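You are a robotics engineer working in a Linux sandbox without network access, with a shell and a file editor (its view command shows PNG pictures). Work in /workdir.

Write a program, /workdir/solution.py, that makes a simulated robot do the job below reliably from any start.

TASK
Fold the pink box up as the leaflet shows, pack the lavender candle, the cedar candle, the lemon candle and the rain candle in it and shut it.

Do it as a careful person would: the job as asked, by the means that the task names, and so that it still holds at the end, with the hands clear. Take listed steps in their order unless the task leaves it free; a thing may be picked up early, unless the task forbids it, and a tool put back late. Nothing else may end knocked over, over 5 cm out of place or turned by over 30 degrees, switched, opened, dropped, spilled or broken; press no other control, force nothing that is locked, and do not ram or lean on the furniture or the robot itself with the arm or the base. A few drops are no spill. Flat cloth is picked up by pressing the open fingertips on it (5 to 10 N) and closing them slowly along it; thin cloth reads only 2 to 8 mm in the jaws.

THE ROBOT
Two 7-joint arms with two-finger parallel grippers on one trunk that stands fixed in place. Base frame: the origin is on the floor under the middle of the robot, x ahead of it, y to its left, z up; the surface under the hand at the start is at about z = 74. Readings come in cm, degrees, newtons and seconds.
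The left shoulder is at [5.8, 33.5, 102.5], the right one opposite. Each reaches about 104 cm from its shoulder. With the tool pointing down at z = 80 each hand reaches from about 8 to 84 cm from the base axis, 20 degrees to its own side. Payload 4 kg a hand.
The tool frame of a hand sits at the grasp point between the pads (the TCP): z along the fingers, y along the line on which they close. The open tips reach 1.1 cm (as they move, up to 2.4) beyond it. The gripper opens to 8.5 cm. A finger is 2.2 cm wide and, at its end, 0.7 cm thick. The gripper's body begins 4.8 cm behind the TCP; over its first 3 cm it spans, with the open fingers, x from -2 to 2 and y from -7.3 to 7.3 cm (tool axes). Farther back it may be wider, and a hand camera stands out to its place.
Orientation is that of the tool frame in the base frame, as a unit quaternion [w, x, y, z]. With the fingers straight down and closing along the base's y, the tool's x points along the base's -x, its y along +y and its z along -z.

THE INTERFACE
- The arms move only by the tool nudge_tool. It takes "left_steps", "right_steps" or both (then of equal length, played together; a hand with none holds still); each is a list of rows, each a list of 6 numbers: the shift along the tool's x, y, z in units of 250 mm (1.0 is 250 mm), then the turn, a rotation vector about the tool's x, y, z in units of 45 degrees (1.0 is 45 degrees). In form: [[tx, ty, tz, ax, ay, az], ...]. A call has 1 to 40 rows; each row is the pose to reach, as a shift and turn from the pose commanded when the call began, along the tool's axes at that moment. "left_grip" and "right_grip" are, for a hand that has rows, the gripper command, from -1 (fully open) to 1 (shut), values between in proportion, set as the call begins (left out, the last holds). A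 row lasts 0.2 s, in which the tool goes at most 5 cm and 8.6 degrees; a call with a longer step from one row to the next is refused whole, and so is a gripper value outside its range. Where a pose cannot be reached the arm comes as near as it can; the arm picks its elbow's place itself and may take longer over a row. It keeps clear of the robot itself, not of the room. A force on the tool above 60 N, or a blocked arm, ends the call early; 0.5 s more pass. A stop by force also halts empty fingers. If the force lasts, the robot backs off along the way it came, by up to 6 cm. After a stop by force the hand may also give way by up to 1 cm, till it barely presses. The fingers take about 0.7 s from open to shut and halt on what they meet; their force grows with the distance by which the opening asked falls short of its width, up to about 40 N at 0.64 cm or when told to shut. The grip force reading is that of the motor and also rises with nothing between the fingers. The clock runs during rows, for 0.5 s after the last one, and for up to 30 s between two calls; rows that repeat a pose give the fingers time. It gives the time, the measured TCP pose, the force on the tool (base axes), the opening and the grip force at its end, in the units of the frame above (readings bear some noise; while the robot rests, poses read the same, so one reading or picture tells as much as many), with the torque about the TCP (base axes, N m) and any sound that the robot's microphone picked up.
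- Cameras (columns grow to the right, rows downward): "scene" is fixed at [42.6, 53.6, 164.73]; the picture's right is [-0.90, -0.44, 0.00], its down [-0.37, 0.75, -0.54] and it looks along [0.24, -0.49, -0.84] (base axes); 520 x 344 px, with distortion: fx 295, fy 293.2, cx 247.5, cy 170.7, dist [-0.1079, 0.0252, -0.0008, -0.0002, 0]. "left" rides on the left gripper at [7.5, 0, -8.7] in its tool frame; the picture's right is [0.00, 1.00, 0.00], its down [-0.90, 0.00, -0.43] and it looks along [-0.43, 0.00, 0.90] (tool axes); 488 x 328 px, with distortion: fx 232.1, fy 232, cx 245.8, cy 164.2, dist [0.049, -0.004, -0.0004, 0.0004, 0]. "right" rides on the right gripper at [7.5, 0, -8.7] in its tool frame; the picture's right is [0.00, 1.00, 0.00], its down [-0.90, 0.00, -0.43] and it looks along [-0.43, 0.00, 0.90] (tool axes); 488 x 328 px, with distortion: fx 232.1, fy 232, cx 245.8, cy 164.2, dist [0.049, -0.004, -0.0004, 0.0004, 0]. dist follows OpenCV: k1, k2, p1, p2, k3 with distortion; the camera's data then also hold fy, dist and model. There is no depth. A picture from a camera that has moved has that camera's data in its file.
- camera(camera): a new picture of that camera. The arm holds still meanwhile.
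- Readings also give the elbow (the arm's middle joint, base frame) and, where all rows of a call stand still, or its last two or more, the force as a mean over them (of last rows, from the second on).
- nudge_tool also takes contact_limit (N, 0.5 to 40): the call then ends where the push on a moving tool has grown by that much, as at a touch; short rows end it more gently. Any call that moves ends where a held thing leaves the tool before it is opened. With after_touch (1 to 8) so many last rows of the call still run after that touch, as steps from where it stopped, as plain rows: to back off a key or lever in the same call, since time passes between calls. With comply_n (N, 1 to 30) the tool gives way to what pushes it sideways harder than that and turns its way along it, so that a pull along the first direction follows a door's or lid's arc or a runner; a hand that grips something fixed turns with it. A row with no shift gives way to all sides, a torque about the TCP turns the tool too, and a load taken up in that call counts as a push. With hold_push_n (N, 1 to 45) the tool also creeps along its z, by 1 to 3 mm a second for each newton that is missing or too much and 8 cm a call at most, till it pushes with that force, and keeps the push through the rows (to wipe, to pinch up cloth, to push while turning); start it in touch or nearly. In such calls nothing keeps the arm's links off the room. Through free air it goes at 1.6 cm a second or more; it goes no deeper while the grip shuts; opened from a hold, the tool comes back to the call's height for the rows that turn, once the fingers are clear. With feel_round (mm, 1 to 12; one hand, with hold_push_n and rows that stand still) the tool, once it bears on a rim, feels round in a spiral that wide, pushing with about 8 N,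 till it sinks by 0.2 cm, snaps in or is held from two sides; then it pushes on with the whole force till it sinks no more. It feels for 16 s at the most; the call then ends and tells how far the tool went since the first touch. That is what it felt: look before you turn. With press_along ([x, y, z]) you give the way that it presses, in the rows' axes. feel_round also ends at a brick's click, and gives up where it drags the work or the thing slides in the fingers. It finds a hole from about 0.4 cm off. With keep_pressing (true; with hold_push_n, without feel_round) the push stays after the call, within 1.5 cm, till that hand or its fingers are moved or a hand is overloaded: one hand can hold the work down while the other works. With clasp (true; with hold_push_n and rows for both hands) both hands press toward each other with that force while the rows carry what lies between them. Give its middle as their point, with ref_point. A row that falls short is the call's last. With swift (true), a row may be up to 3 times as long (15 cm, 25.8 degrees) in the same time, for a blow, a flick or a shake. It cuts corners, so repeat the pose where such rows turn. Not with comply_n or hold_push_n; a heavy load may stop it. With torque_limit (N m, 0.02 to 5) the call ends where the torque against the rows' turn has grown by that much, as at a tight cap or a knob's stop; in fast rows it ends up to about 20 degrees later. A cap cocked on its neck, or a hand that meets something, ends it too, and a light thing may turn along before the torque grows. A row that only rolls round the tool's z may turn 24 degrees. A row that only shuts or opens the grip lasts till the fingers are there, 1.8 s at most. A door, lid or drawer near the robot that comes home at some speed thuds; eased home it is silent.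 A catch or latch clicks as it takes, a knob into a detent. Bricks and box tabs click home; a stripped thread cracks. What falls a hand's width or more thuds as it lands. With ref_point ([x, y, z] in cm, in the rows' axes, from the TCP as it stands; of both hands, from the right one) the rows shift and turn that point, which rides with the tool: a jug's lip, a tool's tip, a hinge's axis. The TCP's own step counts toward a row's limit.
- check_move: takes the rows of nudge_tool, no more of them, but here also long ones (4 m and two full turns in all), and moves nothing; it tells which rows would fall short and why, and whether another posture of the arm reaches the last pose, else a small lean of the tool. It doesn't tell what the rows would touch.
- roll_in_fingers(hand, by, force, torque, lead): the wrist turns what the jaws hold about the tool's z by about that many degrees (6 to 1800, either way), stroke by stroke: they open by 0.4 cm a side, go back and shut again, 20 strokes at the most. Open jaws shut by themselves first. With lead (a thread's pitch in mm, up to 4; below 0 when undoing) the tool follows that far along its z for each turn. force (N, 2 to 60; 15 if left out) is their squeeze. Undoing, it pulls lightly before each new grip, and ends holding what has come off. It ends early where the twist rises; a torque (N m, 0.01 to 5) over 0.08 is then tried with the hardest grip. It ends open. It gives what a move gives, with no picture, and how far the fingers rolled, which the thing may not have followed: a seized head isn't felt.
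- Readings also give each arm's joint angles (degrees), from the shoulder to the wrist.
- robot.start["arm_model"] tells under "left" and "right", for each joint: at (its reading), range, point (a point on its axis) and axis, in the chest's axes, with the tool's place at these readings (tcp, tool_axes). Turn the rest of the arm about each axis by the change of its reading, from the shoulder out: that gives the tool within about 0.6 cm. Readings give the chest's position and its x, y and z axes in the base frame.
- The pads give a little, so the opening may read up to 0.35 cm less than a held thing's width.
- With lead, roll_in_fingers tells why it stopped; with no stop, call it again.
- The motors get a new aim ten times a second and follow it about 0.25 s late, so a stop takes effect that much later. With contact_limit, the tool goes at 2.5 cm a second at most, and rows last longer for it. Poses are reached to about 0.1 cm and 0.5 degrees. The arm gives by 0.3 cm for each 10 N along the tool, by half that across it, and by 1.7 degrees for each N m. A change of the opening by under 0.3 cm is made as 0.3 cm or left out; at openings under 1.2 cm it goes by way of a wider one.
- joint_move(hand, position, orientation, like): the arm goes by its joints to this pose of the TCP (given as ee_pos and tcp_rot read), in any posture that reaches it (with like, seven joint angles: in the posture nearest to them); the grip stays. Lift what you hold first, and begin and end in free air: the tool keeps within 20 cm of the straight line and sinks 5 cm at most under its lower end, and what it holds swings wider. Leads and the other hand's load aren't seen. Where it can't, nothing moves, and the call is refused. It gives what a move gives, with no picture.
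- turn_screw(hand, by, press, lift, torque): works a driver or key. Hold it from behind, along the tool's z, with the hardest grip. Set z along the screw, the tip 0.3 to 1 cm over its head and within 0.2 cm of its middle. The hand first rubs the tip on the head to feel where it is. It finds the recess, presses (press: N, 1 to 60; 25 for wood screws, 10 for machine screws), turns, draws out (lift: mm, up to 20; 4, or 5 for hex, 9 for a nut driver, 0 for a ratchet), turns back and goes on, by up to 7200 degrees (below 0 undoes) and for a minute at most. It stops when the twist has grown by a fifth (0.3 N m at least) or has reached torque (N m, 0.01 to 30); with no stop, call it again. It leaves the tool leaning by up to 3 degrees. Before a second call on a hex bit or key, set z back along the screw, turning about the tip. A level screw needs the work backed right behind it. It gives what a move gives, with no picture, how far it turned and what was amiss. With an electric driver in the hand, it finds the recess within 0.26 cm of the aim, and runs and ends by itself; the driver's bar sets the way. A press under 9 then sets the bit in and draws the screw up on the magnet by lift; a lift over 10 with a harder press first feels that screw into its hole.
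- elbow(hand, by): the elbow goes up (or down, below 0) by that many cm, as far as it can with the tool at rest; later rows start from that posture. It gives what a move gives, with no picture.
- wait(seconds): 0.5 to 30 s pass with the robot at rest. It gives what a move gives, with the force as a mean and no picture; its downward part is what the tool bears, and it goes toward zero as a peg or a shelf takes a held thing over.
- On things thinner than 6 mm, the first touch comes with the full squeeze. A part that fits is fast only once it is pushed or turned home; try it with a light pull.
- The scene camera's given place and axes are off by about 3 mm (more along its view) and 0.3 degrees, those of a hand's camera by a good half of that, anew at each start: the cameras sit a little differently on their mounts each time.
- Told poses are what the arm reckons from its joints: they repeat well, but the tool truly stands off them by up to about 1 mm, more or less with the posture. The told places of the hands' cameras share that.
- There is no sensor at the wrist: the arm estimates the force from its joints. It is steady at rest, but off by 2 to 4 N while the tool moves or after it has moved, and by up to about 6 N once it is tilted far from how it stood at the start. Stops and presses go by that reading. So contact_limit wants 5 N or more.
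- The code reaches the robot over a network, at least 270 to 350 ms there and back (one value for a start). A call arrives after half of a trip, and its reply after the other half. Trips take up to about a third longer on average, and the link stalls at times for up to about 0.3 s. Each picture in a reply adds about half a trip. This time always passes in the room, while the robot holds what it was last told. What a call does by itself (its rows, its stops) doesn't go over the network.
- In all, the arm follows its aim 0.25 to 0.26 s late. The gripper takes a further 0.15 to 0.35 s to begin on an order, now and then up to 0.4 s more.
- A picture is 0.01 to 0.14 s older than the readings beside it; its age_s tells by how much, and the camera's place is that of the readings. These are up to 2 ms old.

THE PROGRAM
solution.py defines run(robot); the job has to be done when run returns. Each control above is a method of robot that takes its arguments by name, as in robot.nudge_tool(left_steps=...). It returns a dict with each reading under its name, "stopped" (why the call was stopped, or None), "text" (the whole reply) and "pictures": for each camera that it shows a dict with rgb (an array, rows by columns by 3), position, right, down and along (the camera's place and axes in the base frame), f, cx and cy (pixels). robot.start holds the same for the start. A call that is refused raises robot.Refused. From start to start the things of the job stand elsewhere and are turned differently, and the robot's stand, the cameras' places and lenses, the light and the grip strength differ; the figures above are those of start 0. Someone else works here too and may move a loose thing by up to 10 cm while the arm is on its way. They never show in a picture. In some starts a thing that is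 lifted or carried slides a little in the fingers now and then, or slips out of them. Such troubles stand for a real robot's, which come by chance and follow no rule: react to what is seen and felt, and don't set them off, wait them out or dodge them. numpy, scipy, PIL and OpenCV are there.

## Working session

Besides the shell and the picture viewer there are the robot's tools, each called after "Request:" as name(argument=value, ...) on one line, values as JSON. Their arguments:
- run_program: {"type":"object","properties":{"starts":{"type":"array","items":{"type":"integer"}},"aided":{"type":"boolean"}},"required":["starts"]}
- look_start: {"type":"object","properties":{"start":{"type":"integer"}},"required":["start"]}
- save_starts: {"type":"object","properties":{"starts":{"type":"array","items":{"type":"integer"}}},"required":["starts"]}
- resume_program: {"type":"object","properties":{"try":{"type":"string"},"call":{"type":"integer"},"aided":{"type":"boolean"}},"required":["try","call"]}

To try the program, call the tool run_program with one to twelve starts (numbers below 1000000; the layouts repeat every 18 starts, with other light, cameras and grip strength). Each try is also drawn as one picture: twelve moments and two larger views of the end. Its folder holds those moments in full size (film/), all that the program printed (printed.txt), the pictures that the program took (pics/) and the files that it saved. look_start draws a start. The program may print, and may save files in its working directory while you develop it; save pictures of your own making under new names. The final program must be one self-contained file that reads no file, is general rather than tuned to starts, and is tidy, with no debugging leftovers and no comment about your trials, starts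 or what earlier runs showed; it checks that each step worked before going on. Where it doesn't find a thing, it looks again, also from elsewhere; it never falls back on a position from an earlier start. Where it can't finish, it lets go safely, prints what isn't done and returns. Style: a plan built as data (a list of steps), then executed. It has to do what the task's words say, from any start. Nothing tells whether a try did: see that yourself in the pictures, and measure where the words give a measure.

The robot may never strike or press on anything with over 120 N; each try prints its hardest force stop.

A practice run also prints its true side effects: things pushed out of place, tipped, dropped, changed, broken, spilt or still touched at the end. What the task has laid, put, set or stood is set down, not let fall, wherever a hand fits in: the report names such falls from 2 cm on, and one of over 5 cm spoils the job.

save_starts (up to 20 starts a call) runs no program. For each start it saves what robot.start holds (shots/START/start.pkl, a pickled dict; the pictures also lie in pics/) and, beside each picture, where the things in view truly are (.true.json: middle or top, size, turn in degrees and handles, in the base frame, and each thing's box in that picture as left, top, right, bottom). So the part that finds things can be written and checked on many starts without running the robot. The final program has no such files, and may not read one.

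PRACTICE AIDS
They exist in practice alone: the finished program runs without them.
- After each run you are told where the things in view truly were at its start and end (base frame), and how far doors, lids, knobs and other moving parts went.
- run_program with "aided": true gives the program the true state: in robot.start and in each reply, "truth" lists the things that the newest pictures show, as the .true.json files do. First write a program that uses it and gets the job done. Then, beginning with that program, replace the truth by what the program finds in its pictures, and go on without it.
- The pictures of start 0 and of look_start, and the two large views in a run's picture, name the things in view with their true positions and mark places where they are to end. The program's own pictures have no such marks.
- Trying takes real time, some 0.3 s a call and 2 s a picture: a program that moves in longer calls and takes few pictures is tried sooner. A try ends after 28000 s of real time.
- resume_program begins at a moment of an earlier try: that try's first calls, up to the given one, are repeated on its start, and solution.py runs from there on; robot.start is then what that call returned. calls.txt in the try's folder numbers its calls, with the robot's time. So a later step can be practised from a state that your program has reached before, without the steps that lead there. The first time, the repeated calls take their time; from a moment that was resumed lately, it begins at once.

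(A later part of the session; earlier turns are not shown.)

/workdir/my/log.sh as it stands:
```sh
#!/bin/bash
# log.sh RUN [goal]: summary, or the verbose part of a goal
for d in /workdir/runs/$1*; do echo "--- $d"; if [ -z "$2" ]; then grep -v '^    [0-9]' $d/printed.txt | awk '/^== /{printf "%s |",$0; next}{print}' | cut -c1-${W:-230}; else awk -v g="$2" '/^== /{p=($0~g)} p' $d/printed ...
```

Request:
run_program(starts=[3,14], aided=true)

```text
start 3: the program ran to its end; ended at 1024 s after 458 calls; force stops 0; side effects: none; picture: runs/036_start3/film.png
truly, at the start (base frame, cm): pink box middle [66.5, 3.5, 74.1], turned 168.0 degrees; lavender candle middle [69.1, 36.0, 75.7], turned 100.0 degrees; pink box inside top [66.5, 3.3, 74.3], turned 168.0 degrees; cedar candle middle [85.8, 29.5, 75.7], turned -109.0 degrees; lemon candle middle [74.7, -33.9, 75.7], turned -125.0 degrees; rain candle middle [82.9, -31.3, 75.7], turned -11.0 degrees; pink box right front ear middle [58.4, 16.7, 74.1], turned to -0.0 degrees (shut 90.0, open 0.0); pink box right side middle [56.0, 5.7, 74.1], turned to -0.0 degrees (shut 90.0, open 0.0); pink box wall top middle [69.5, 17.3, 74.1], turned to -0.0 degrees (shut 90.0, open 0.0); pink box inner wall middle [70.1, 20.0, 74.1], turned to -0.0 degrees (shut 90.0, open 0.0); pink box front wall middle [68.9, 14.4, 74.1], turned to -0.0 degrees (shut 90.0, open 0.0); pink box right back ear middle [53.7, -5.2, 74.1], turned to 0.0 degrees (shut 90.0, open 0.0); pink box left front ear middle [79.3, 12.2, 74.1], turned to -0.0 degrees (shut 90.0, open 0.0)
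truly, at the end (base frame, cm): pink box middle [64.0, 0.8, 74.1], turned -180.0 degrees; pink box wall top middle [64.0, 9.2, 79.3], turned to 84.6 degrees (shut 90.0, open 0.0); pink box lid middle [64.0, 0.2, 79.3], turned to 91.3 degrees (shut 90.0, open 0.0); pink box lid flap middle [64.0, 8.4, 77.2], turned to 88.6 degrees (shut 90.0, open 0.0); pink box inner wall middle [64.0, 8.8, 76.8], turned to 94.6 degrees (shut 90.0, open 0.0); pink box front wall middle [64.0, 9.5, 76.7], turned to 89.5 degrees (shut 90.0, open 0.0); pink box left lid wing middle [71.6, 0.5, 77.3], turned to 93.9 degrees (shut 90.0, open 0.0); pink box right lid wing middle [56.4, 0.5, 77.3], turned to 92.8 degrees (shut 90.0, open 0.0); pink box left side middle [72.2, 0.8, 76.7], turned to 89.2 degrees (shut 90.0, open 0.0); pink box right side middle [55.8, 0.8, 76.7], turned to 89.2 degrees (shut 90.0, open 0.0); pink box back wall middle [64.0, -7.9, 76.7], turned to 88.5 degrees (shut 90.0, open 0.0); pink box left back ear middle [69.4, -7.5, 76.7], turned to 89.5 degrees (shut 90.0, open 0.0); leaflet middle [105.8, 7.7, 87.3], turned -75.0 degrees
truly, parts that move: pink box right front ear turns from 90 (shut) to 0 (open) degrees: -0 at the start, -49 to 167.4 on the way, 89.6 at the end; pink box right side turns from 90 (shut) to 0 (open) degrees: -0 at the start, -0 to 153.7 on the way, 89.2 at the end; pink box wall top turns from 90 (shut) to 0 (open) degrees: -0 at the start, -0.1 to 97.1 on the way, 84.6 at the end; pink box inner wall turns from 90 (shut) to 0 (open) degrees: -0 at the start, -0 to 108.9 on the way, 94.6 at the end; pink box front wall turns from 90 (shut) to 0 (open) degrees: -0 at the start, -0 to 90.6 on the way, 89.5 at the end; pink box right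 back ear turns from 90 (shut) to 0 (open) degrees: 0 at the start, -49 to 167.1 on the way, 89.5 at the end; pink box left front ear turns from 90 (shut) to 0 (open) degrees: -0 at the start, -30.1 to 166.5 on the way, 89.6 at the end; pink box lid flap turns from 90 (shut) to 0 (open) degrees: 0 at the start, 0 to 107.7 on the way, 88.6 at the end
0 NW=93 NS=89 WT=85
    444 elbow L[-0.1 15.2 13.2]F[-1.1 -2.6 -1.9]w0.0 R[-0.1 -38.8 23.0]F[-0.6 -0.3 -2.9]w8.5 E39 (63.8 0.7 0.0) FW=90 IW=95 FFE=90 FS=89 LID=-2 FLAP=54 NFE=90 NW=93 NS=89 WT=85
    445 nudge L[-0.0 13.2 5.6]F[-1.6 -1.0 -2.1]w0.0 R[-0.0 -33.2 7.2]F[-0.9 -4.0 -2.7]w8.5 E39 (63.8 0.7 0.0) FW=90 IW=95 FFE=90 FW=94 LID=-2 FLAP=54 NFE=90 NW=93 NS=89 WT=85
    446 nudge L[-0.1 10.8 5.6]F[-1.7 0.5 -0.4]w0.0 R[-0.0 -33.1 7.2]F[-0.5 -3.7 -1.8]w8.5 E37 (63.8 0.7 0.0) FW=90 IW=95 FFE=90 FS=89 LID=-2 FLAP=54 NFE=90 NW=93 NS=89 WT=85
    447 nudge L[-0.1 11.2 5.6]F[-1.4 -1.1 -3.0]w0.0 R[-0.4 -10.6 7.2]F[-1.1 -2.3 -3.4]w8.5 E37 (64.0 0.3 0.7) BW=90 FW=90 IW=95 FBE=90 FFE=90 LID=7 NBE=90 NFE=90 NW=93 WT=85
    448 nudge L[-0.1 10.8 5.6]F[-1.0 0.1 -3.1]w0.0 R[-0.2 -6.1 7.6]F[-0.6 -1.8 -1.3]w8.5 E37 (63.9 0.7 0.0) BW=90 FW=90 IW=95 FBE=90 FFE=90 LID=58 FLAP=54 NBE=90 NFE=90 WT=85
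    449 nudge L[-0.3 12.2 14.8]F[-0.5 -2.5 -2.8]w0.0 R[-0.3 -6.2 7.6]F[-0.4 -0.7 -0.8]w8.5 E37 (64.0 0.7 0.0) BW=90 FBE=90 FW=94 FS=89 LID=58 FLAP=54 NBE=90 NW=93 NS=89 WT=85
    450 nudge L[-0.3 8.0 11.7]F[-0.3 0.7 1.0]w0.0 R[-0.3 -6.2 7.6]F[-1.1 -2.9 -2.5]w8.5 E36 (64.0 0.7 0.0) BW=87 FW=90 IW=95 FBE=89 FW=94 LID=64 FLAP=106 NBE=89 NW=93 WT=85
    451 nudge L[-0.2 8.8 8.5]F[-3.2 -0.5 -0.5]w0.0 R[-0.2 -5.5 7.0]F[-0.1 -3.4 0.3]w8.6 E36 (64.0 0.7 0.0) BW=88 FW=90 IW=95 FBE=89 FFE=90 LID=74 FLAP=108 NBE=90 NFE=90 WT=85
    452 nudge L[-0.3 9.6 8.0]F[-2.9 -2.6 -0.8]w0.0 R[-0.2 -5.2 6.7]F[-1.8 -3.1 1.0]w8.6 E36 (64.0 0.7 0.2) BW=88 FW=89 IW=95 FBE=90 FFE=90 LID=80 FLAP=94 NBE=90 NFE=90 WT=85
    453 nudge L[-0.2 14.2 13.2]F[-1.5 -1.9 -2.8]w0.0 R[-0.3 -5.1 6.5]F[-0.6 -1.4 -0.7]w8.5 E38 (64.0 0.7 0.2) BW=89 FBE=90 FW=94 FS=89 LID=81 FLAP=95 NBE=90 NW=93 NS=89 WT=85
    454 nudge L[-0.3 14.1 13.2]F[-2.4 -2.3 -2.9]w0.0 R[-0.3 -4.9 5.8]F[-0.7 0.0 0.6]w8.5 E38 (64.0 0.8 0.0) BW=88 FW=90 FBE=90 FW=94 FS=89 LID=91 NBE=90 NW=93 NS=89 WT=85
    455 nudge L[-0.3 14.1 13.1]F[-2.4 -2.4 -2.9]w0.0 R[-0.3 -6.9 14.3]F[-0.8 -0.3 -3.3]w8.5 E38 (64.0 0.8 0.0) BW=88 FW=90 IW=95 FBE=90 FFE=90 LID=91 FLAP=89 NBE=90 NFE=90 WT=85
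    456 nudge L[-0.0 8.1 23.0]F[-0.8 -1.5 -1.2]w0.0 R[-3.3 -20.0 22.9]F[-1.8 0.1 -2.6]w0.0 E22 (64.0 0.8 0.0) FW=90 IW=95 FFE=90 FW=94 FS=89 LID=91 FLAP=89 NFE=90 NW=93 WT=85
  #458 t1023 look x1 r0.98 cpu2.2 E50 F4/5 (64.1 0.7 0.1) in 10.6/10.7 err(0.04 -0.08 0.1) BW=88/88 LID=99/91 FLAP=54/89 FS=92/89 lav~0.5 ced~0.5 lem~0.5 rai~0.5
The box is folded, packed and shut. 458 1023.1

start 14: the program ran to its end; ended at 256 s after 123 calls; force stops 0; side effects: none; picture: runs/036_start14/film.png
truly, at the start (base frame, cm): pink box middle [64.8, 16.6, 74.1], turned -162.0 degrees; lavender candle middle [56.6, 38.8, 75.7], turned -17.0 degrees; pink box inside top [64.8, 16.4, 74.3], turned -162.0 degrees; cedar candle middle [64.7, 46.8, 75.7], turned 174.0 degrees; lemon candle middle [58.9, -41.4, 75.7], turned 17.0 degrees; rain candle middle [76.8, -33.7, 75.7], turned -144.0 degrees; pink box right front ear middle [51.1, 24.0, 74.1], turned to -0.0 degrees (shut 90.0, open 0.0); pink box inner wall middle [59.6, 32.7, 74.1], turned to -0.0 degrees (shut 90.0, open 0.0); pink box wall top middle [60.4, 30.0, 74.1], turned to -0.0 degrees (shut 90.0, open 0.0); pink box front wall middle [61.3, 27.3, 74.1], turned to -0.0 degrees (shut 90.0, open 0.0); pink box right side middle [54.6, 13.3, 74.1], turned to -0.0 degrees (shut 90.0, open 0.0); pink box right lid wing middle [62.5, -7.6, 74.1], turned to 0.0 degrees (shut 90.0, open 0.0); pink box right back ear middle [58.1, 2.7, 74.1], turned to 0.0 degrees (shut 90.0, open 0.0); pink box left front ear middle [71.5, 30.6, 74.1], turned to -0.0 degrees (shut 90.0, open 0.0); pink box left side middle [75.0, 19.9, 74.1], turned to -0.0 degrees (shut 90.0, open 0.0); pink box lid middle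 [71.6, -4.3, 74.1], turned to 0.0 degrees (shut 90.0, open 0.0)
truly, at the end (base frame, cm): pink box middle [52.8, 0.9, 74.2], turned -178.0 degrees; lavender candle middle [54.4, 48.5, 75.7], turned -17.0 degrees; pink box inside top [52.8, 0.8, 74.3], turned -178.0 degrees; cedar candle middle [64.7, 46.8, 75.7], turned 174.0 degrees; lemon candle middle [58.9, -41.4, 75.7], turned 17.0 degrees; rain candle middle [75.5, -42.5, 75.7], turned -144.0 degrees; pink box right back ear middle [43.9, -10.5, 76.5], turned to -7.0 degrees (shut 90.0, open 0.0); pink box left front ear middle [63.0, 12.5, 75.1], turned to 1.2 degrees (shut 90.0, open 0.0); pink box lid middle [53.4, -21.0, 74.2], turned to 0.0 degrees (shut 90.0, open 0.0); pink box right lid wing middle [43.7, -21.6, 74.2], turned to 0.0 degrees (shut 90.0, open 0.0); pink box front wall middle [52.5, 12.2, 74.2], turned to 0.3 degrees (shut 90.0, open 0.0); pink box wall top middle [52.4, 15.0, 74.2], turned to -0.0 degrees (shut 90.0, open 0.0); pink box right front ear middle [43.3, 11.9, 76.5], turned to -7.0 degrees (shut 90.0, open 0.0); pink box left side middle [63.3, 1.2, 75.1], turned to 20.6 degrees (shut 90.0, open 0.0); pink box inner wall middle [52.3, 17.9, 74.2], turned to -0.0 degrees (shut 90.0, open 0.0); pink box back wall middle [53.1, -10.3, 74.1], turned to -0.0 degrees (shut 90.0, open 0.0)
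truly, parts that move: pink box right front ear turns from 90 (shut) to 0 (open) degrees: -0 at the start, -17.3 to -0 on the way, -7 at the end; pink box inner wall turns from 90 (shut) to 0 (open) degrees: -0 at the start, -0 to -0 on the way, -0 at the end; pink box wall top turns from 90 (shut) to 0 (open) degrees: -0 at the start, -0 to -0 on the way, -0 at the end; pink box front wall turns from 90 (shut) to 0 (open) degrees: -0 at the start, -0 to 1.7 on the way, 0.3 at the end; pink box right side turns from 90 (shut) to 0 (open) degrees: -0 at the start, -0 to 143.3 on the way, 75 at the end; pink box right lid wing turns from 90 (shut) to 0 (open) degrees: 0 at the start, 0 to 0 on the way, 0 at the end; pink box right back ear turns from 90 (shut) to 0 (open) degrees: 0 at the start, -17.3 to 0 on the way, -7 at the end; pink box left front ear turns from 90 (shut) to 0 (open) degrees: -0 at the start, -0 to 3.4 on the way, 1.2 at the end
nudge_tool ['left hand out of reach, approached as far as the arm can: row 5 (row 5: joint 1 at its end (1 is at the shoulder); short by 2.9 cm and 0.0 degrees)']
drag the blank to the edge: the left hand fell short of its pose
backing off: the right hand fell short of its pose
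  #91 t202 look x1 r0.89 cpu0.4 E42 F4/3 (52.7 1.0 1.5) in 4.0/5.1 err(-0.06 0.06 0.2)  
== 91 drag the blank to the edge
   >> 92 nudge_tool ['left hand out of reach, approached as far as the arm can: row 4 (row 4: joint 1 at its end (1 is at the shoulder); short by 0.9 cm and 0.0 degrees)']
drag the blank to the edge: the left hand fell short of its pose
backing off: the right hand fell short of its pose
  #97 t213 look x1 r0.89 cpu0.4 E41 F3/2 (52.7 1.0 1.5) in 4.0/5.1 err(-0.06 0.09 0.2)  
== 97 drag the blank to the edge
   >> 98 nudge_tool ['left hand out of reach, approached as far as the arm can: row 4 (row 4: joint 1 at its end (1 is at the shoulder); short by 1.0 cm and 0.0 degrees)']
drag the blank to the edge: the left hand fell short of its pose
backing off: the right hand fell short of its pose
  #103 t223 look x1 r0.89 cpu0.4 E42 F2/1 (52.7 1.0 1.5) in 4.0/5.1 err(-0.07 0.07 0.2)  
== 103 drag the blank to the edge
   >> 104 nudge_tool ['left hand out of reach, approached as far as the arm can: row 4 (row 4: joint 1 at its end (1 is at the shoulder); short by 0.7 cm and 0.0 degrees)']
drag the blank to the edge: the left hand fell short of its pose
backing off: the right hand fell short of its pose
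  #109 t233 look x1 r0.89 cpu0.4 E42 F2/2 (52.7 1.0 1.5) in 4.0/5.1 err(-0.06 0.08 0.2)  
== 109 drag the blank to the edge
   >> 110 nudge_tool ['left hand out of reach, approached as far as the arm can: row 4 (row 4: joint 1 at its end (1 is at the shoulder); short by 0.7 cm and 0.0 degrees)']
drag the blank to the edge: the left hand fell short of its pose
backing off: the right hand fell short of its pose
  #115 t242 look x1 r0.89 cpu0.4 E42 F2/2 (52.7 1.0 1.5) in 4.0/5.1 err(-0.05 0.08 0.2)  
== 115 drag the blank to the edge
   >> 116 nudge_tool ['left hand out of reach, approached as far as the arm can: row 4 (row 4: joint 1 at its end (1 is at the shoulder); short by 0.7 cm and 0.0 degrees)']
drag the blank to the edge: the left hand fell short of its pose
backing off: the right hand fell short of its pose
  #121 t251 look x1 r0.89 cpu0.4 E42 F2/2 (52.7 1.0 1.5) in 4.0/5.1 err(-0.05 0.07 0.2)  
Stopped at: drag the blank to the edge. Not done: fold up the near side
```

```bash
cd /workdir; my/log.sh 036_start14 | head -24; my/log.sh 036_start3; python3 - <<'EOF'
import json
s=json.loads(open('/workdir/runs/036_start14/states.txt').readline())
for h in ('left','right'):
    m=s['model'][h]; print(h,{k:m[k] for k in m})
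EOF
cat my/kin.py | head -60
```

```text
--- /workdir/runs/036_start14
== 0 find the blank, the candles and the edge of the table |  #4 t7 look x1 r0.85 cpu0.4 E47 F3/2 (64.8 16.8 18.0) err(0.06 0.20 -0.1)  
  #13 t19 look x1 r0.87 cpu0.4 E44 F3/2 (64.7 16.7 18.0) in 12.6/26.2 err(-0.07 0.06 -0.1)  
edge [ 4.84044248e+01 -9.66266886e-04] mounts {'left': [0.07, -0.03, 0.3, 0.12, -0.05, 0.07], 'right': [0.11, 0.16, 0.17, -0.05, 0.08, 0.07]} {'lavender': [56.6, 38.8], 'cedar': [64.7, 46.7], 'rain': [76.7, -33.7], 'lemon': [58.9,
== 13 move the candles out of the way |  #30 t49 look x1 r0.86 cpu0.4 E51 F3/2 (64.7 16.7 17.9) in 12.6/26.1 err(-0.08 0.07 -0.1)  
== 30 move the candles out of the way |  #45 t77 look x1 r0.86 cpu0.4 E49 F3/2 (64.7 16.7 18.0) in 12.6/26.2 err(-0.07 0.07 -0.1)  
== 45 drag the blank to the edge |   >> 49 nudge_tool ['left hand out of reach, approached as far as the arm can: row 13 (row 13: joint 1 at its end (1 is at the shoulder); short by 0.5 cm and 1.0 degrees)']
drag the blank to the edge: the left hand fell short of its pose
backing off: the right hand fell short of its pose
  #55 t106 look x1 r0.85 cpu0.6 E53 F10/11 (53.7 2.5 2.7) in 4.8/6.8 err(-0.08 0.10 0.0)  
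== 55 drag the blank to the edge |   >> 58 nudge_tool ['left hand out of reach, approached as far as the arm can: row 8 (row 8: joint 1 at its end (1 is at the shoulder); short by 0.5 cm and 1.0 degrees)']
  #62 t121 look x1 r0.86 cpu0.4 E43 F8/12 (52.3 1.1 0.0) in 3.9/3.9 err(-0.03 0.05 0.0)  
== 62 kink the far side |  #73 t155 look x1 r0.84 cpu0.6 E43 F20/4 (52.4 1.1 -0.0) in 4.0/4.0 err(-0.05 0.07 -0.0) FS=20/21 
== 73 fold up the near side |  #85 t190 look x1 r0.90 cpu2.2 E51 F19/12 (52.7 1.0 1.5) in 4.0/5.1 err(-0.08 0.05 0.1) NS=76/75 NFE=-7/-7 NBE=-7/-7 
== 85 drag the blank to the edge |   >> 86 nudge_tool ['left hand out of reach, approached as far as the arm can: row 5 (row 5: joint 1 at its end (1 is at the shoulder); short by 2.9 cm and 0.0 degrees)']
drag the blank to the edge: the left hand fell short of its pose
backing off: the right hand fell short of its pose
  #91 t202 look x1 r0.89 cpu0.4 E42 F4/3 (52.7 1.0 1.5) in 4.0/5.1 err(-0.06 0.06 0.2)  
== 91 drag the blank to the edge |   >> 92 nudge_tool ['left hand out of reach, approached as far as the arm can: row 4 (row 4: joint 1 at its end (1 is at the shoulder); short by 0.9 cm and 0.0 degrees)']
drag the blank to the edge: the left hand fell short of its pose
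backing off: the right hand fell short of its pose
  #97 t213 look x1 r0.89 cpu0.4 E41 F3/2 (52.7 1.0 1.5) in 4.0/5.1 err(-0.06 0.09 0.2)  
== 97 drag the blank to the edge |   >> 98 nudge_tool ['left hand out of reach, approached as far as the arm can: row 4 (row 4: joint 1 at its end (1 is at the shoulder); short by 1.0 cm and 0.0 degrees)']
drag the blank to the edge: the left hand fell short of its pose
--- /workdir/runs/036_start3
== 0 find the blank, the candles and the edge of the table |  #4 t7 look x1 r0.75 cpu0.4 E31 F2/2 (66.7 3.3 -12.2) err(0.21 -0.20 -0.1)  
  #13 t18 look x1 r0.84 cpu0.4 E34 F3/4 (66.5 3.4 -12.2) in 15.6/6.3 err(0.01 -0.08 -0.1)  
edge [ 5.34104978e+01 -5.71102997e-04] mounts {'left': [0.28, 0.26, 0.4, 0.02, -0.12, 0.17], 'right': [-0.2, 0.13, 0.07, -0.06, 0.13, 0.03]} {'lemon': [74.7, -34.0], 'lavender': [69.1, 35.9], 'cedar': [85.8, 29.5], 'rain': [82.9, 
== 13 move the candles out of the way |  #25 t40 look x1 r0.81 cpu0.4 E35 F2/2 (66.5 3.4 -12.2) in 15.6/6.3 err(0.01 -0.08 -0.1)  
== 25 drag the blank to the edge |  #32 t54 look x1 r0.79 cpu0.4 E25 F7/11 (57.6 0.7 -2.4) in 4.7/2.9 err(-0.03 -0.07 0.0)  
== 32 drag the blank to the edge |  #39 t65 look x1 r0.77 cpu0.4 E24 F10/14 (57.2 0.7 0.8) in 3.6/4.3 err(-0.01 -0.08 0.2)  
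== 39 kink the far side |  #50 t100 look x1 r0.78 cpu0.6 E26 F15/4 (57.4 0.4 2.4) in 3.5/5.3 err(-0.01 -0.07 0.1) FS=21/21 
== 50 drag the blank to the edge |  #57 t112 look x1 r0.75 cpu0.4 E24 F10/10 (57.0 0.4 -0.0) in 3.6/3.6 err(0.03 -0.08 0.1)  
== 57 fold up the near side |  #67 t138 look x1 r0.86 cpu2.4 E31 F15/10 (57.5 0.3 1.5) in 3.8/4.9 err(-0.01 -0.06 -0.0) NS=75/74 NFE=-5/-5 NBE=-6/-5 
== 67 drag the blank to the edge |  #74 t152 look x1 r0.83 cpu0.4 E24 F8/11 (56.9 0.3 -0.1) in 3.5/3.4 err(0.02 -0.07 0.0)  
== 74 fold up the near side |  #84 t179 look x1 r0.88 cpu2.4 E31 F17/19 (57.2 0.2 0.8) in 3.6/4.2 err(0.01 -0.09 -0.1) NS=85/84 NFE=-34/-35 NBE=-35/-35 
== 84 fold up the far side |  #94 t206 look x1 r0.93 cpu2.4 E24 F10/15 (56.5 0.5 5.0) in 2.1/5.9 err(-0.02 -0.04 0.1) FS=74/74 FFE=-2/-3 FBE=-3/-3 
== 94 drag the blank to the edge |  #101 t220 look x1 r0.92 cpu0.4 E24 F10/10 (57.4 0.3 -0.5) in 4.1/3.7 err(-0.01 -0.08 -0.0)  
== 101 fold up the far side |  #111 t245 look x1 r0.92 cpu2.2 E25 F17/16 (57.0 0.5 2.6) in 3.1/5.1 err(0.01 -0.05 0.1) FS=84/84 FFE=-18/-27 FBE=-27/-27 
== 111 turn in the back ears |  #130 t295 look x1 r0.89 cpu1.8 E31 F15/5 (57.1 0.4 2.7) in 3.1/5.2 err(-0.01 -0.07 -0.0) NBE=89/88 FBE=90/89 
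== 130 turn in the front ears |  #149 t345 look x1 r0.87 cpu1.7 E25 F4/15 (57.2 0.5 3.0) in 3.1/5.4 err(0.00 -0.07 0.1) NFE=87/88 FFE=88/88 
== 149 drag the blank to the edge |  #156 t357 look x1 r0.88 cpu0.4 E25 F10/12 (57.3 0.5 0.1) in 3.8/3.9 err(-0.03 -0.10 0.1) NFE=92/88 
== 156 crease the inner wall |  #176 t400 look x1 r0.89 cpu1.5 E52 F6/15 (57.4 0.6 -0.1) in 4.0/3.9 err(0.02 -0.07 -0.1) WT=45/39 IW=15/21 NFE=92/88 
== 176 lift the front wall |  #190 t430 look x1 r0.89 cpu0.6 E51 F4/17 (57.5 0.6 -0.1) in 4.1/4.0 err(0.07 -0.03 -0.1) FW=28/34 WT=45/39 IW=26/21 NFE=92/88 
== 190 roll the front wall over the ears |   >> 200 nudge_tool ['stopped in row 3 (left hand): the held thing left the tool; the commanded pose is now the measured one']
  #213 t476 look x1 r0.91 cpu2.2 E42 F9/17 (57.6 0.7 0.3) in 4.1/4.3 err(0.04 -0.10 -0.1) FW=54/52 WT=53/56 IW=53/52 NS=86/85 
== 213 roll the front wall over the ears |   >> 224 nudge_tool ['stopped in row 4 (left hand): the held thing left the tool; the commanded pose is now the measured one']
  #234 t519 look x1 r0.90 cpu2.3 E39 F7/17 (57.6 0.9 0.5) in 4.1/4.5 err(-0.00 -0.05 0.2) FW=90/90 WT=120/76 IW=57/103 NS=90/88 NFE=83/90 FS=89/88 FFE=83/90 
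== 234 press the tabs home |   >> 236 nudge_tool ['heard: click, click']
  #240 t531 look x1 r0.91 cpu1.8 E18 F19/3 (57.6 0.9 0.5) in 4.1/4.5 err(-0.00 -0.07 0.1) WT=90/85 IW=90/94 
== 240 kink the far wing |  #251 t568 look x1 r0.90 cpu0.6 E30 F3/14 (58.1 1.0 -0.0) in 4.7/4.7 err(0.02 -0.08 0.2) FW=21/21 
== 251 drag the blank to the edge |  #258 t580 look x1 r0.90 cpu0.4 E30 F12/7 (56.9 0.9 -0.2) in 3.5/3.4 err(0.03 -0.06 0.2)  
== 258 fold up the near wing |  #268 t608 look x1 r0.90 cpu0.6 E30 F3/15 (57.6 0.8 -1.2) in 4.5/3.5 err(0.04 -0.06 0.2) NW=86/85 
== 268 fold up the near wing |  #278 t636 look x1 r0.88 cpu0.6 E32 F4/14 (57.7 0.8 -1.4) in 4.6/3.5 err(0.03 -0.09 -0.0) NW=94/93 
== 278 fold up the far wing |  #288 t659 look x1 r0.89 cpu0.6 E32 F12/4 (58.2 0.7 -3.0) in 5.4/3.1 err(0.01 -0.04 0.1) FW=88/86 
== 288 drag the blank to the edge |  #295 t671 look x1 r0.91 cpu0.4 E32 F10/10 (57.3 0.7 0.5) in 3.8/4.2 err(-0.05 -0.06 -0.7)  
== 295 fold up the far wing |  #305 t698 look x1 r0.90 cpu0.5 E32 F12/4 (57.3 0.7 0.5) in 3.8/4.1 err(0.04 -0.07 -0.2) FW=95/94 
== 305 crease the flap |  #315 t724 look x1 r0.90 cpu0.5 E32 F12/6 (57.3 0.7 0.5) in 3.8/4.2 err(0.02 -0.03 0.0) FLAP=55/54 
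== 315 raise the back wall |   >> 323 nudge_tool ['right hand out of reach, approached as far as the arm can: row 14 (row 14: joint 4 at its end (1 is at the shoulder); short by 0.8 cm and 0.0 degrees)']
raise the back wall: the right hand fell short of its pose
   >> 324 nudge_tool ['right hand out of reach, approached as far as the arm can: row 1 (row 1: joint 4 at its end (1 is at the shoulder); short by 1.1 cm and 0.0 degrees)']
backing off: the right hand fell short of its pose
  #329 t765 look x1 r0.89 cpu0.7 E32 F18/10 (57.5 0.8 4.3) in 3.2/6.5 err(-0.02 -0.05 0.0) BW=29/30 
== 329 push the tray back onto the table |  #336 t779 look x1 r0.91 cpu0.4 E32 F2/3 (63.8 0.7 0.0) in 10.4/10.4 err(0.03 -0.03 0.0) BW=26/27 NFE=86/90 
== 336 pack the lavender candle |   >> 344 nudge_tool ["stopped in row 15 (left hand): the force on the tool changed by as much as was asked; the commanded pose now lies on the row's line, as far along as the tool got"]
  #349 t807 look x1 r0.90 cpu0.4 E42 F3/4 (63.8 0.7 -0.0) in 10.4/10.4 err(0.03 -0.05 -0.0)  
== 349 pack the cedar candle |  #361 t830 look x1 r0.91 cpu0.4 E37 F2/4 (63.8 0.7 0.0) in 10.4/10.4 err(0.03 -0.05 0.0)  
== 361 pack the cedar candle |   >> 367 nudge_tool ['stopped in row 5 (left hand): the held thing left the tool; the commanded pose is now the measured one']
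pack the cedar candle: stopped in row 5 (left hand): the held thing left the tool; the commanded pose is now the measured one
  #373 t850 look x1 r0.91 cpu0.4 E35 F3/3 (63.8 0.7 -0.0) in 10.4/10.4 err(0.02 -0.03 -0.0)  ced~2.7
== 373 pack the cedar candle |   >> 384 nudge_tool ["stopped in row 15 (left hand): the force on the tool changed by as much as was asked; the commanded pose now lies on the row's line, as far along as the tool got"]
  #389 t880 look x1 r0.90 cpu0.4 E35 F3/3 (63.8 0.7 0.0) in 10.4/10.4 err(0.02 -0.07 0.0)  
== 389 pack the lemon candle |pack the lemon candle: the lemon candle was not where it had been
  #403 t899 look x1 r0.90 cpu0.4 E41 F4/4 (63.8 0.7 0.0) in 10.4/10.4 err(0.02 -0.04 0.0)  
== 403 pack the lemon candle |  #416 t930 look x1 r0.90 cpu0.4 E40 F3/4 (63.8 0.7 0.0) in 10.4/10.4 err(0.02 -0.06 0.0)  
== 416 pack the rain candle |  #428 t951 look x1 r0.90 cpu0.3 E41 F3/4 (63.8 0.7 0.0) in 10.4/10.4 err(0.03 -0.04 0.0)  
== 428 pack the rain candle |  #441 t980 look x1 r0.90 cpu0.3 E41 F3/4 (63.8 0.6 -0.0) in 10.4/10.4 err(0.05 -0.08 -0.0)  
== 441 shut the lid |  #458 t1023 look x1 r0.98 cpu2.2 E50 F4/5 (64.1 0.7 0.1) in 10.6/10.7 err(0.04 -0.08 0.1) BW=88/88 LID=99/91 FLAP=54/89 FS=92/89 lav~0.5 ced~0.5 lem~0.5 rai~0.5
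The box is folded, packed and shut. 458 1023.1
left {'at': [132.63, -47.14, 80.12, 95.21, 46.37, 93.65, 126.78], 'range': [[-175.0, 175.0], [-126.0, 126.0], [-175.0, 175.0], [2.0, 145.0], [-175.0, 175.0], [-117.0, 117.0], [-175.0, 175.0]], 'point': [[6.0, 33.0, -12.84], [6.4, 32.64, 0.0], [17.31, 43.55, 14.31], [27.38, 54.66, 29.08], [39.48, 37.76, 30.87], [45.8, 29.29, 31.54], [45.79, 29.29, 14.79]], 'axis': [[0.0, 0.0, -1.0], [0.7358, -0.6772, 0.0], [0.4964, 0.5393, 0.6802], [0.5801, 0.3768, -0.7221], [0.5981, -0.7989, 0.0635], [0.8005, 0.5993, 0.0004], [0.0003, 0.0003, -1.0]], 'slides': [False, False, False, False, False, False, False], 'tcp': [45.79, 29.29, 0.59], 'tool_axes': [[-1.0, -0.0007, -0.0003], [-0.0007, 1.0, 0.0003], [0.0003, 0.0003, -1.0]]}
right {'at': [4.25, 21.27, -35.53, 81.72, 12.31, 80.87, 140.13], 'range': [[-175.0, 175.0], [-126.0, 126.0], [-175.0, 175.0], [2.0, 145.0], [-175.0, 175.0], [-117.0, 117.0], [-175.0, 175.0]], 'point': [[6.0, -33.0, -12.84], [6.04, -33.54, 0.0], [13.7, -33.61, 19.61], [20.92, -32.55, 39.35], [36.34, -18.86, 36.19], [44.35, -12.14, 34.52], [44.35, -12.12, 17.77]], 'axis': [[0.0, 0.0, 1.0], [-0.0741, 0.9972, 0.0], [-0.3617, -0.0269, -0.9319], [-0.6004, 0.7714, 0.2108], [-0.7579, -0.633, 0.1579], [-0.641, 0.7675, 0.0003], [-0.0004, -0.0007, 1.0]], 'slides': [False, False, False, False, False, False, False], 'tcp': [44.35, -12.11, 3.57], 'tool_axes': [[-1.0, 0.0001, -0.0004], [0.0001, 1.0, 0.0007], [0.0004, 0.0007, -1.0]]}
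import numpy as np, pickle, sys
sys.path.insert(0,'/workdir/my')
from lib0 import *
S0=pickle.load(open('/workdir/shots/0/start.pkl','rb'))
CH=np.array([0,0,102.48])
def rod(a,t):
    K=np.array([[0,-a[2],a[1]],[a[2],0,-a[0]],[-a[1],a[0],0]]); return np.eye(3)+np.sin(t)*K+(1-np.cos(t))*K@K
class Kin:
    def __init__(s,h):
        m=S0['arm_model'][h]; s.at=np.radians(m['at']); s.rg=np.radians(m['range']); s.pt=np.array(m['point'])+CH
        s.ax=np.array([unit(a) for a in m['axis']]); s.tcp=np.array(m['tcp'])+CH; s.R=np.array(m['tool_axes']).T; s.h=h
    def fk(s,q):
        R=np.eye(3); t=np.zeros(3); P=[];Ax=[]
        for i in range(7):
            P.append(R@s.pt[i]+t); Ax.append(R@s.ax[i])
            Q=rod(s.ax[i],q[i]-s.at[i]); t=t+R@(s.pt[i]-Q@s.pt[i]); R=R@Q
        return R@s.tcp+t,R@s.R,np.array(P),np.array(Ax)
    def ik(s,p,R,q,it=40,pull=0.0):
        q=q.copy()
        for k in range(it):
            t,Q,P,Ax=s.fk(q)
            e=np.r_[(p-t)/30,Rot.from_matrix(R@Q.T).as_rotvec()]
            if np.linalg.norm(e)<1e-4 and (k>3 or not pull): break
            J=np.vstack([np.cross(Ax,t-P).T/30,Ax.T])
            free=np.ones(7)
            for _ in range(2):
                Jf=J*free; Ji=Jf.T@np.linalg.inv(Jf@Jf.T+1e-3*np.eye(6)); dq=Ji@e
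                if pull and k<4:
                    m=(q-s.rg.mean(1))/(np.diff(s.rg,axis=1)[:,0]/2); g=-pull*m**7
                    dq+=(np.eye(7)-Ji@Jf)@(g*free)
                hit=((q+dq<s.rg[:,0])|(q+dq>s.rg[:,1]))&(free>0)
                if not hit.any(): break
                free[hit]=0
            dq*=min(1,0.3/(np.abs(dq).max()+1e-9)); q=np.clip(q+dq,s.rg[:,0],s.rg[:,1])
        t,Q,P,Ax=s.fk(q)
        return q,np.linalg.norm(p-t),np.degrees(Rot.from_matrix(R@Q.T).magnitude())
    def follow(s,ways,q=None):
        q=s.at.copy() if q is None else q; out=[]
        p,R=s.fk(q)[:2]
        for w,W in ways:
            w=np.asarray(w,float); rv=Rot.from_matrix(R.T@W).as_rotvec(); n=int(max(np.linalg.norm(w-p)/3,np.linalg.norm(rv)/0.12))+1
            for i in range(1,n+1): q,e,a=s.ik(p+(w-p)*i/n,R@Rot.from_rotvec(rv*i/n).as_matrix(),q,10,0.1)
            out.append((q.copy(),e,a)); p,R=w,W
        return out
K={h:Kin(h) for h in ('left','right')}
if __name__=='__main__':
    for h,q in (('right',[38.0,73.8,-59.7,130.5,119.8,116.8,-175.0]),('left',[-21.7,68.8,-50.6,83.1,24.1,28.6,158.6])):
        t,R,P,Ax=K[h].fk(np.radians(q)); print(t.round(1),R.round(2),P.round(1))
```

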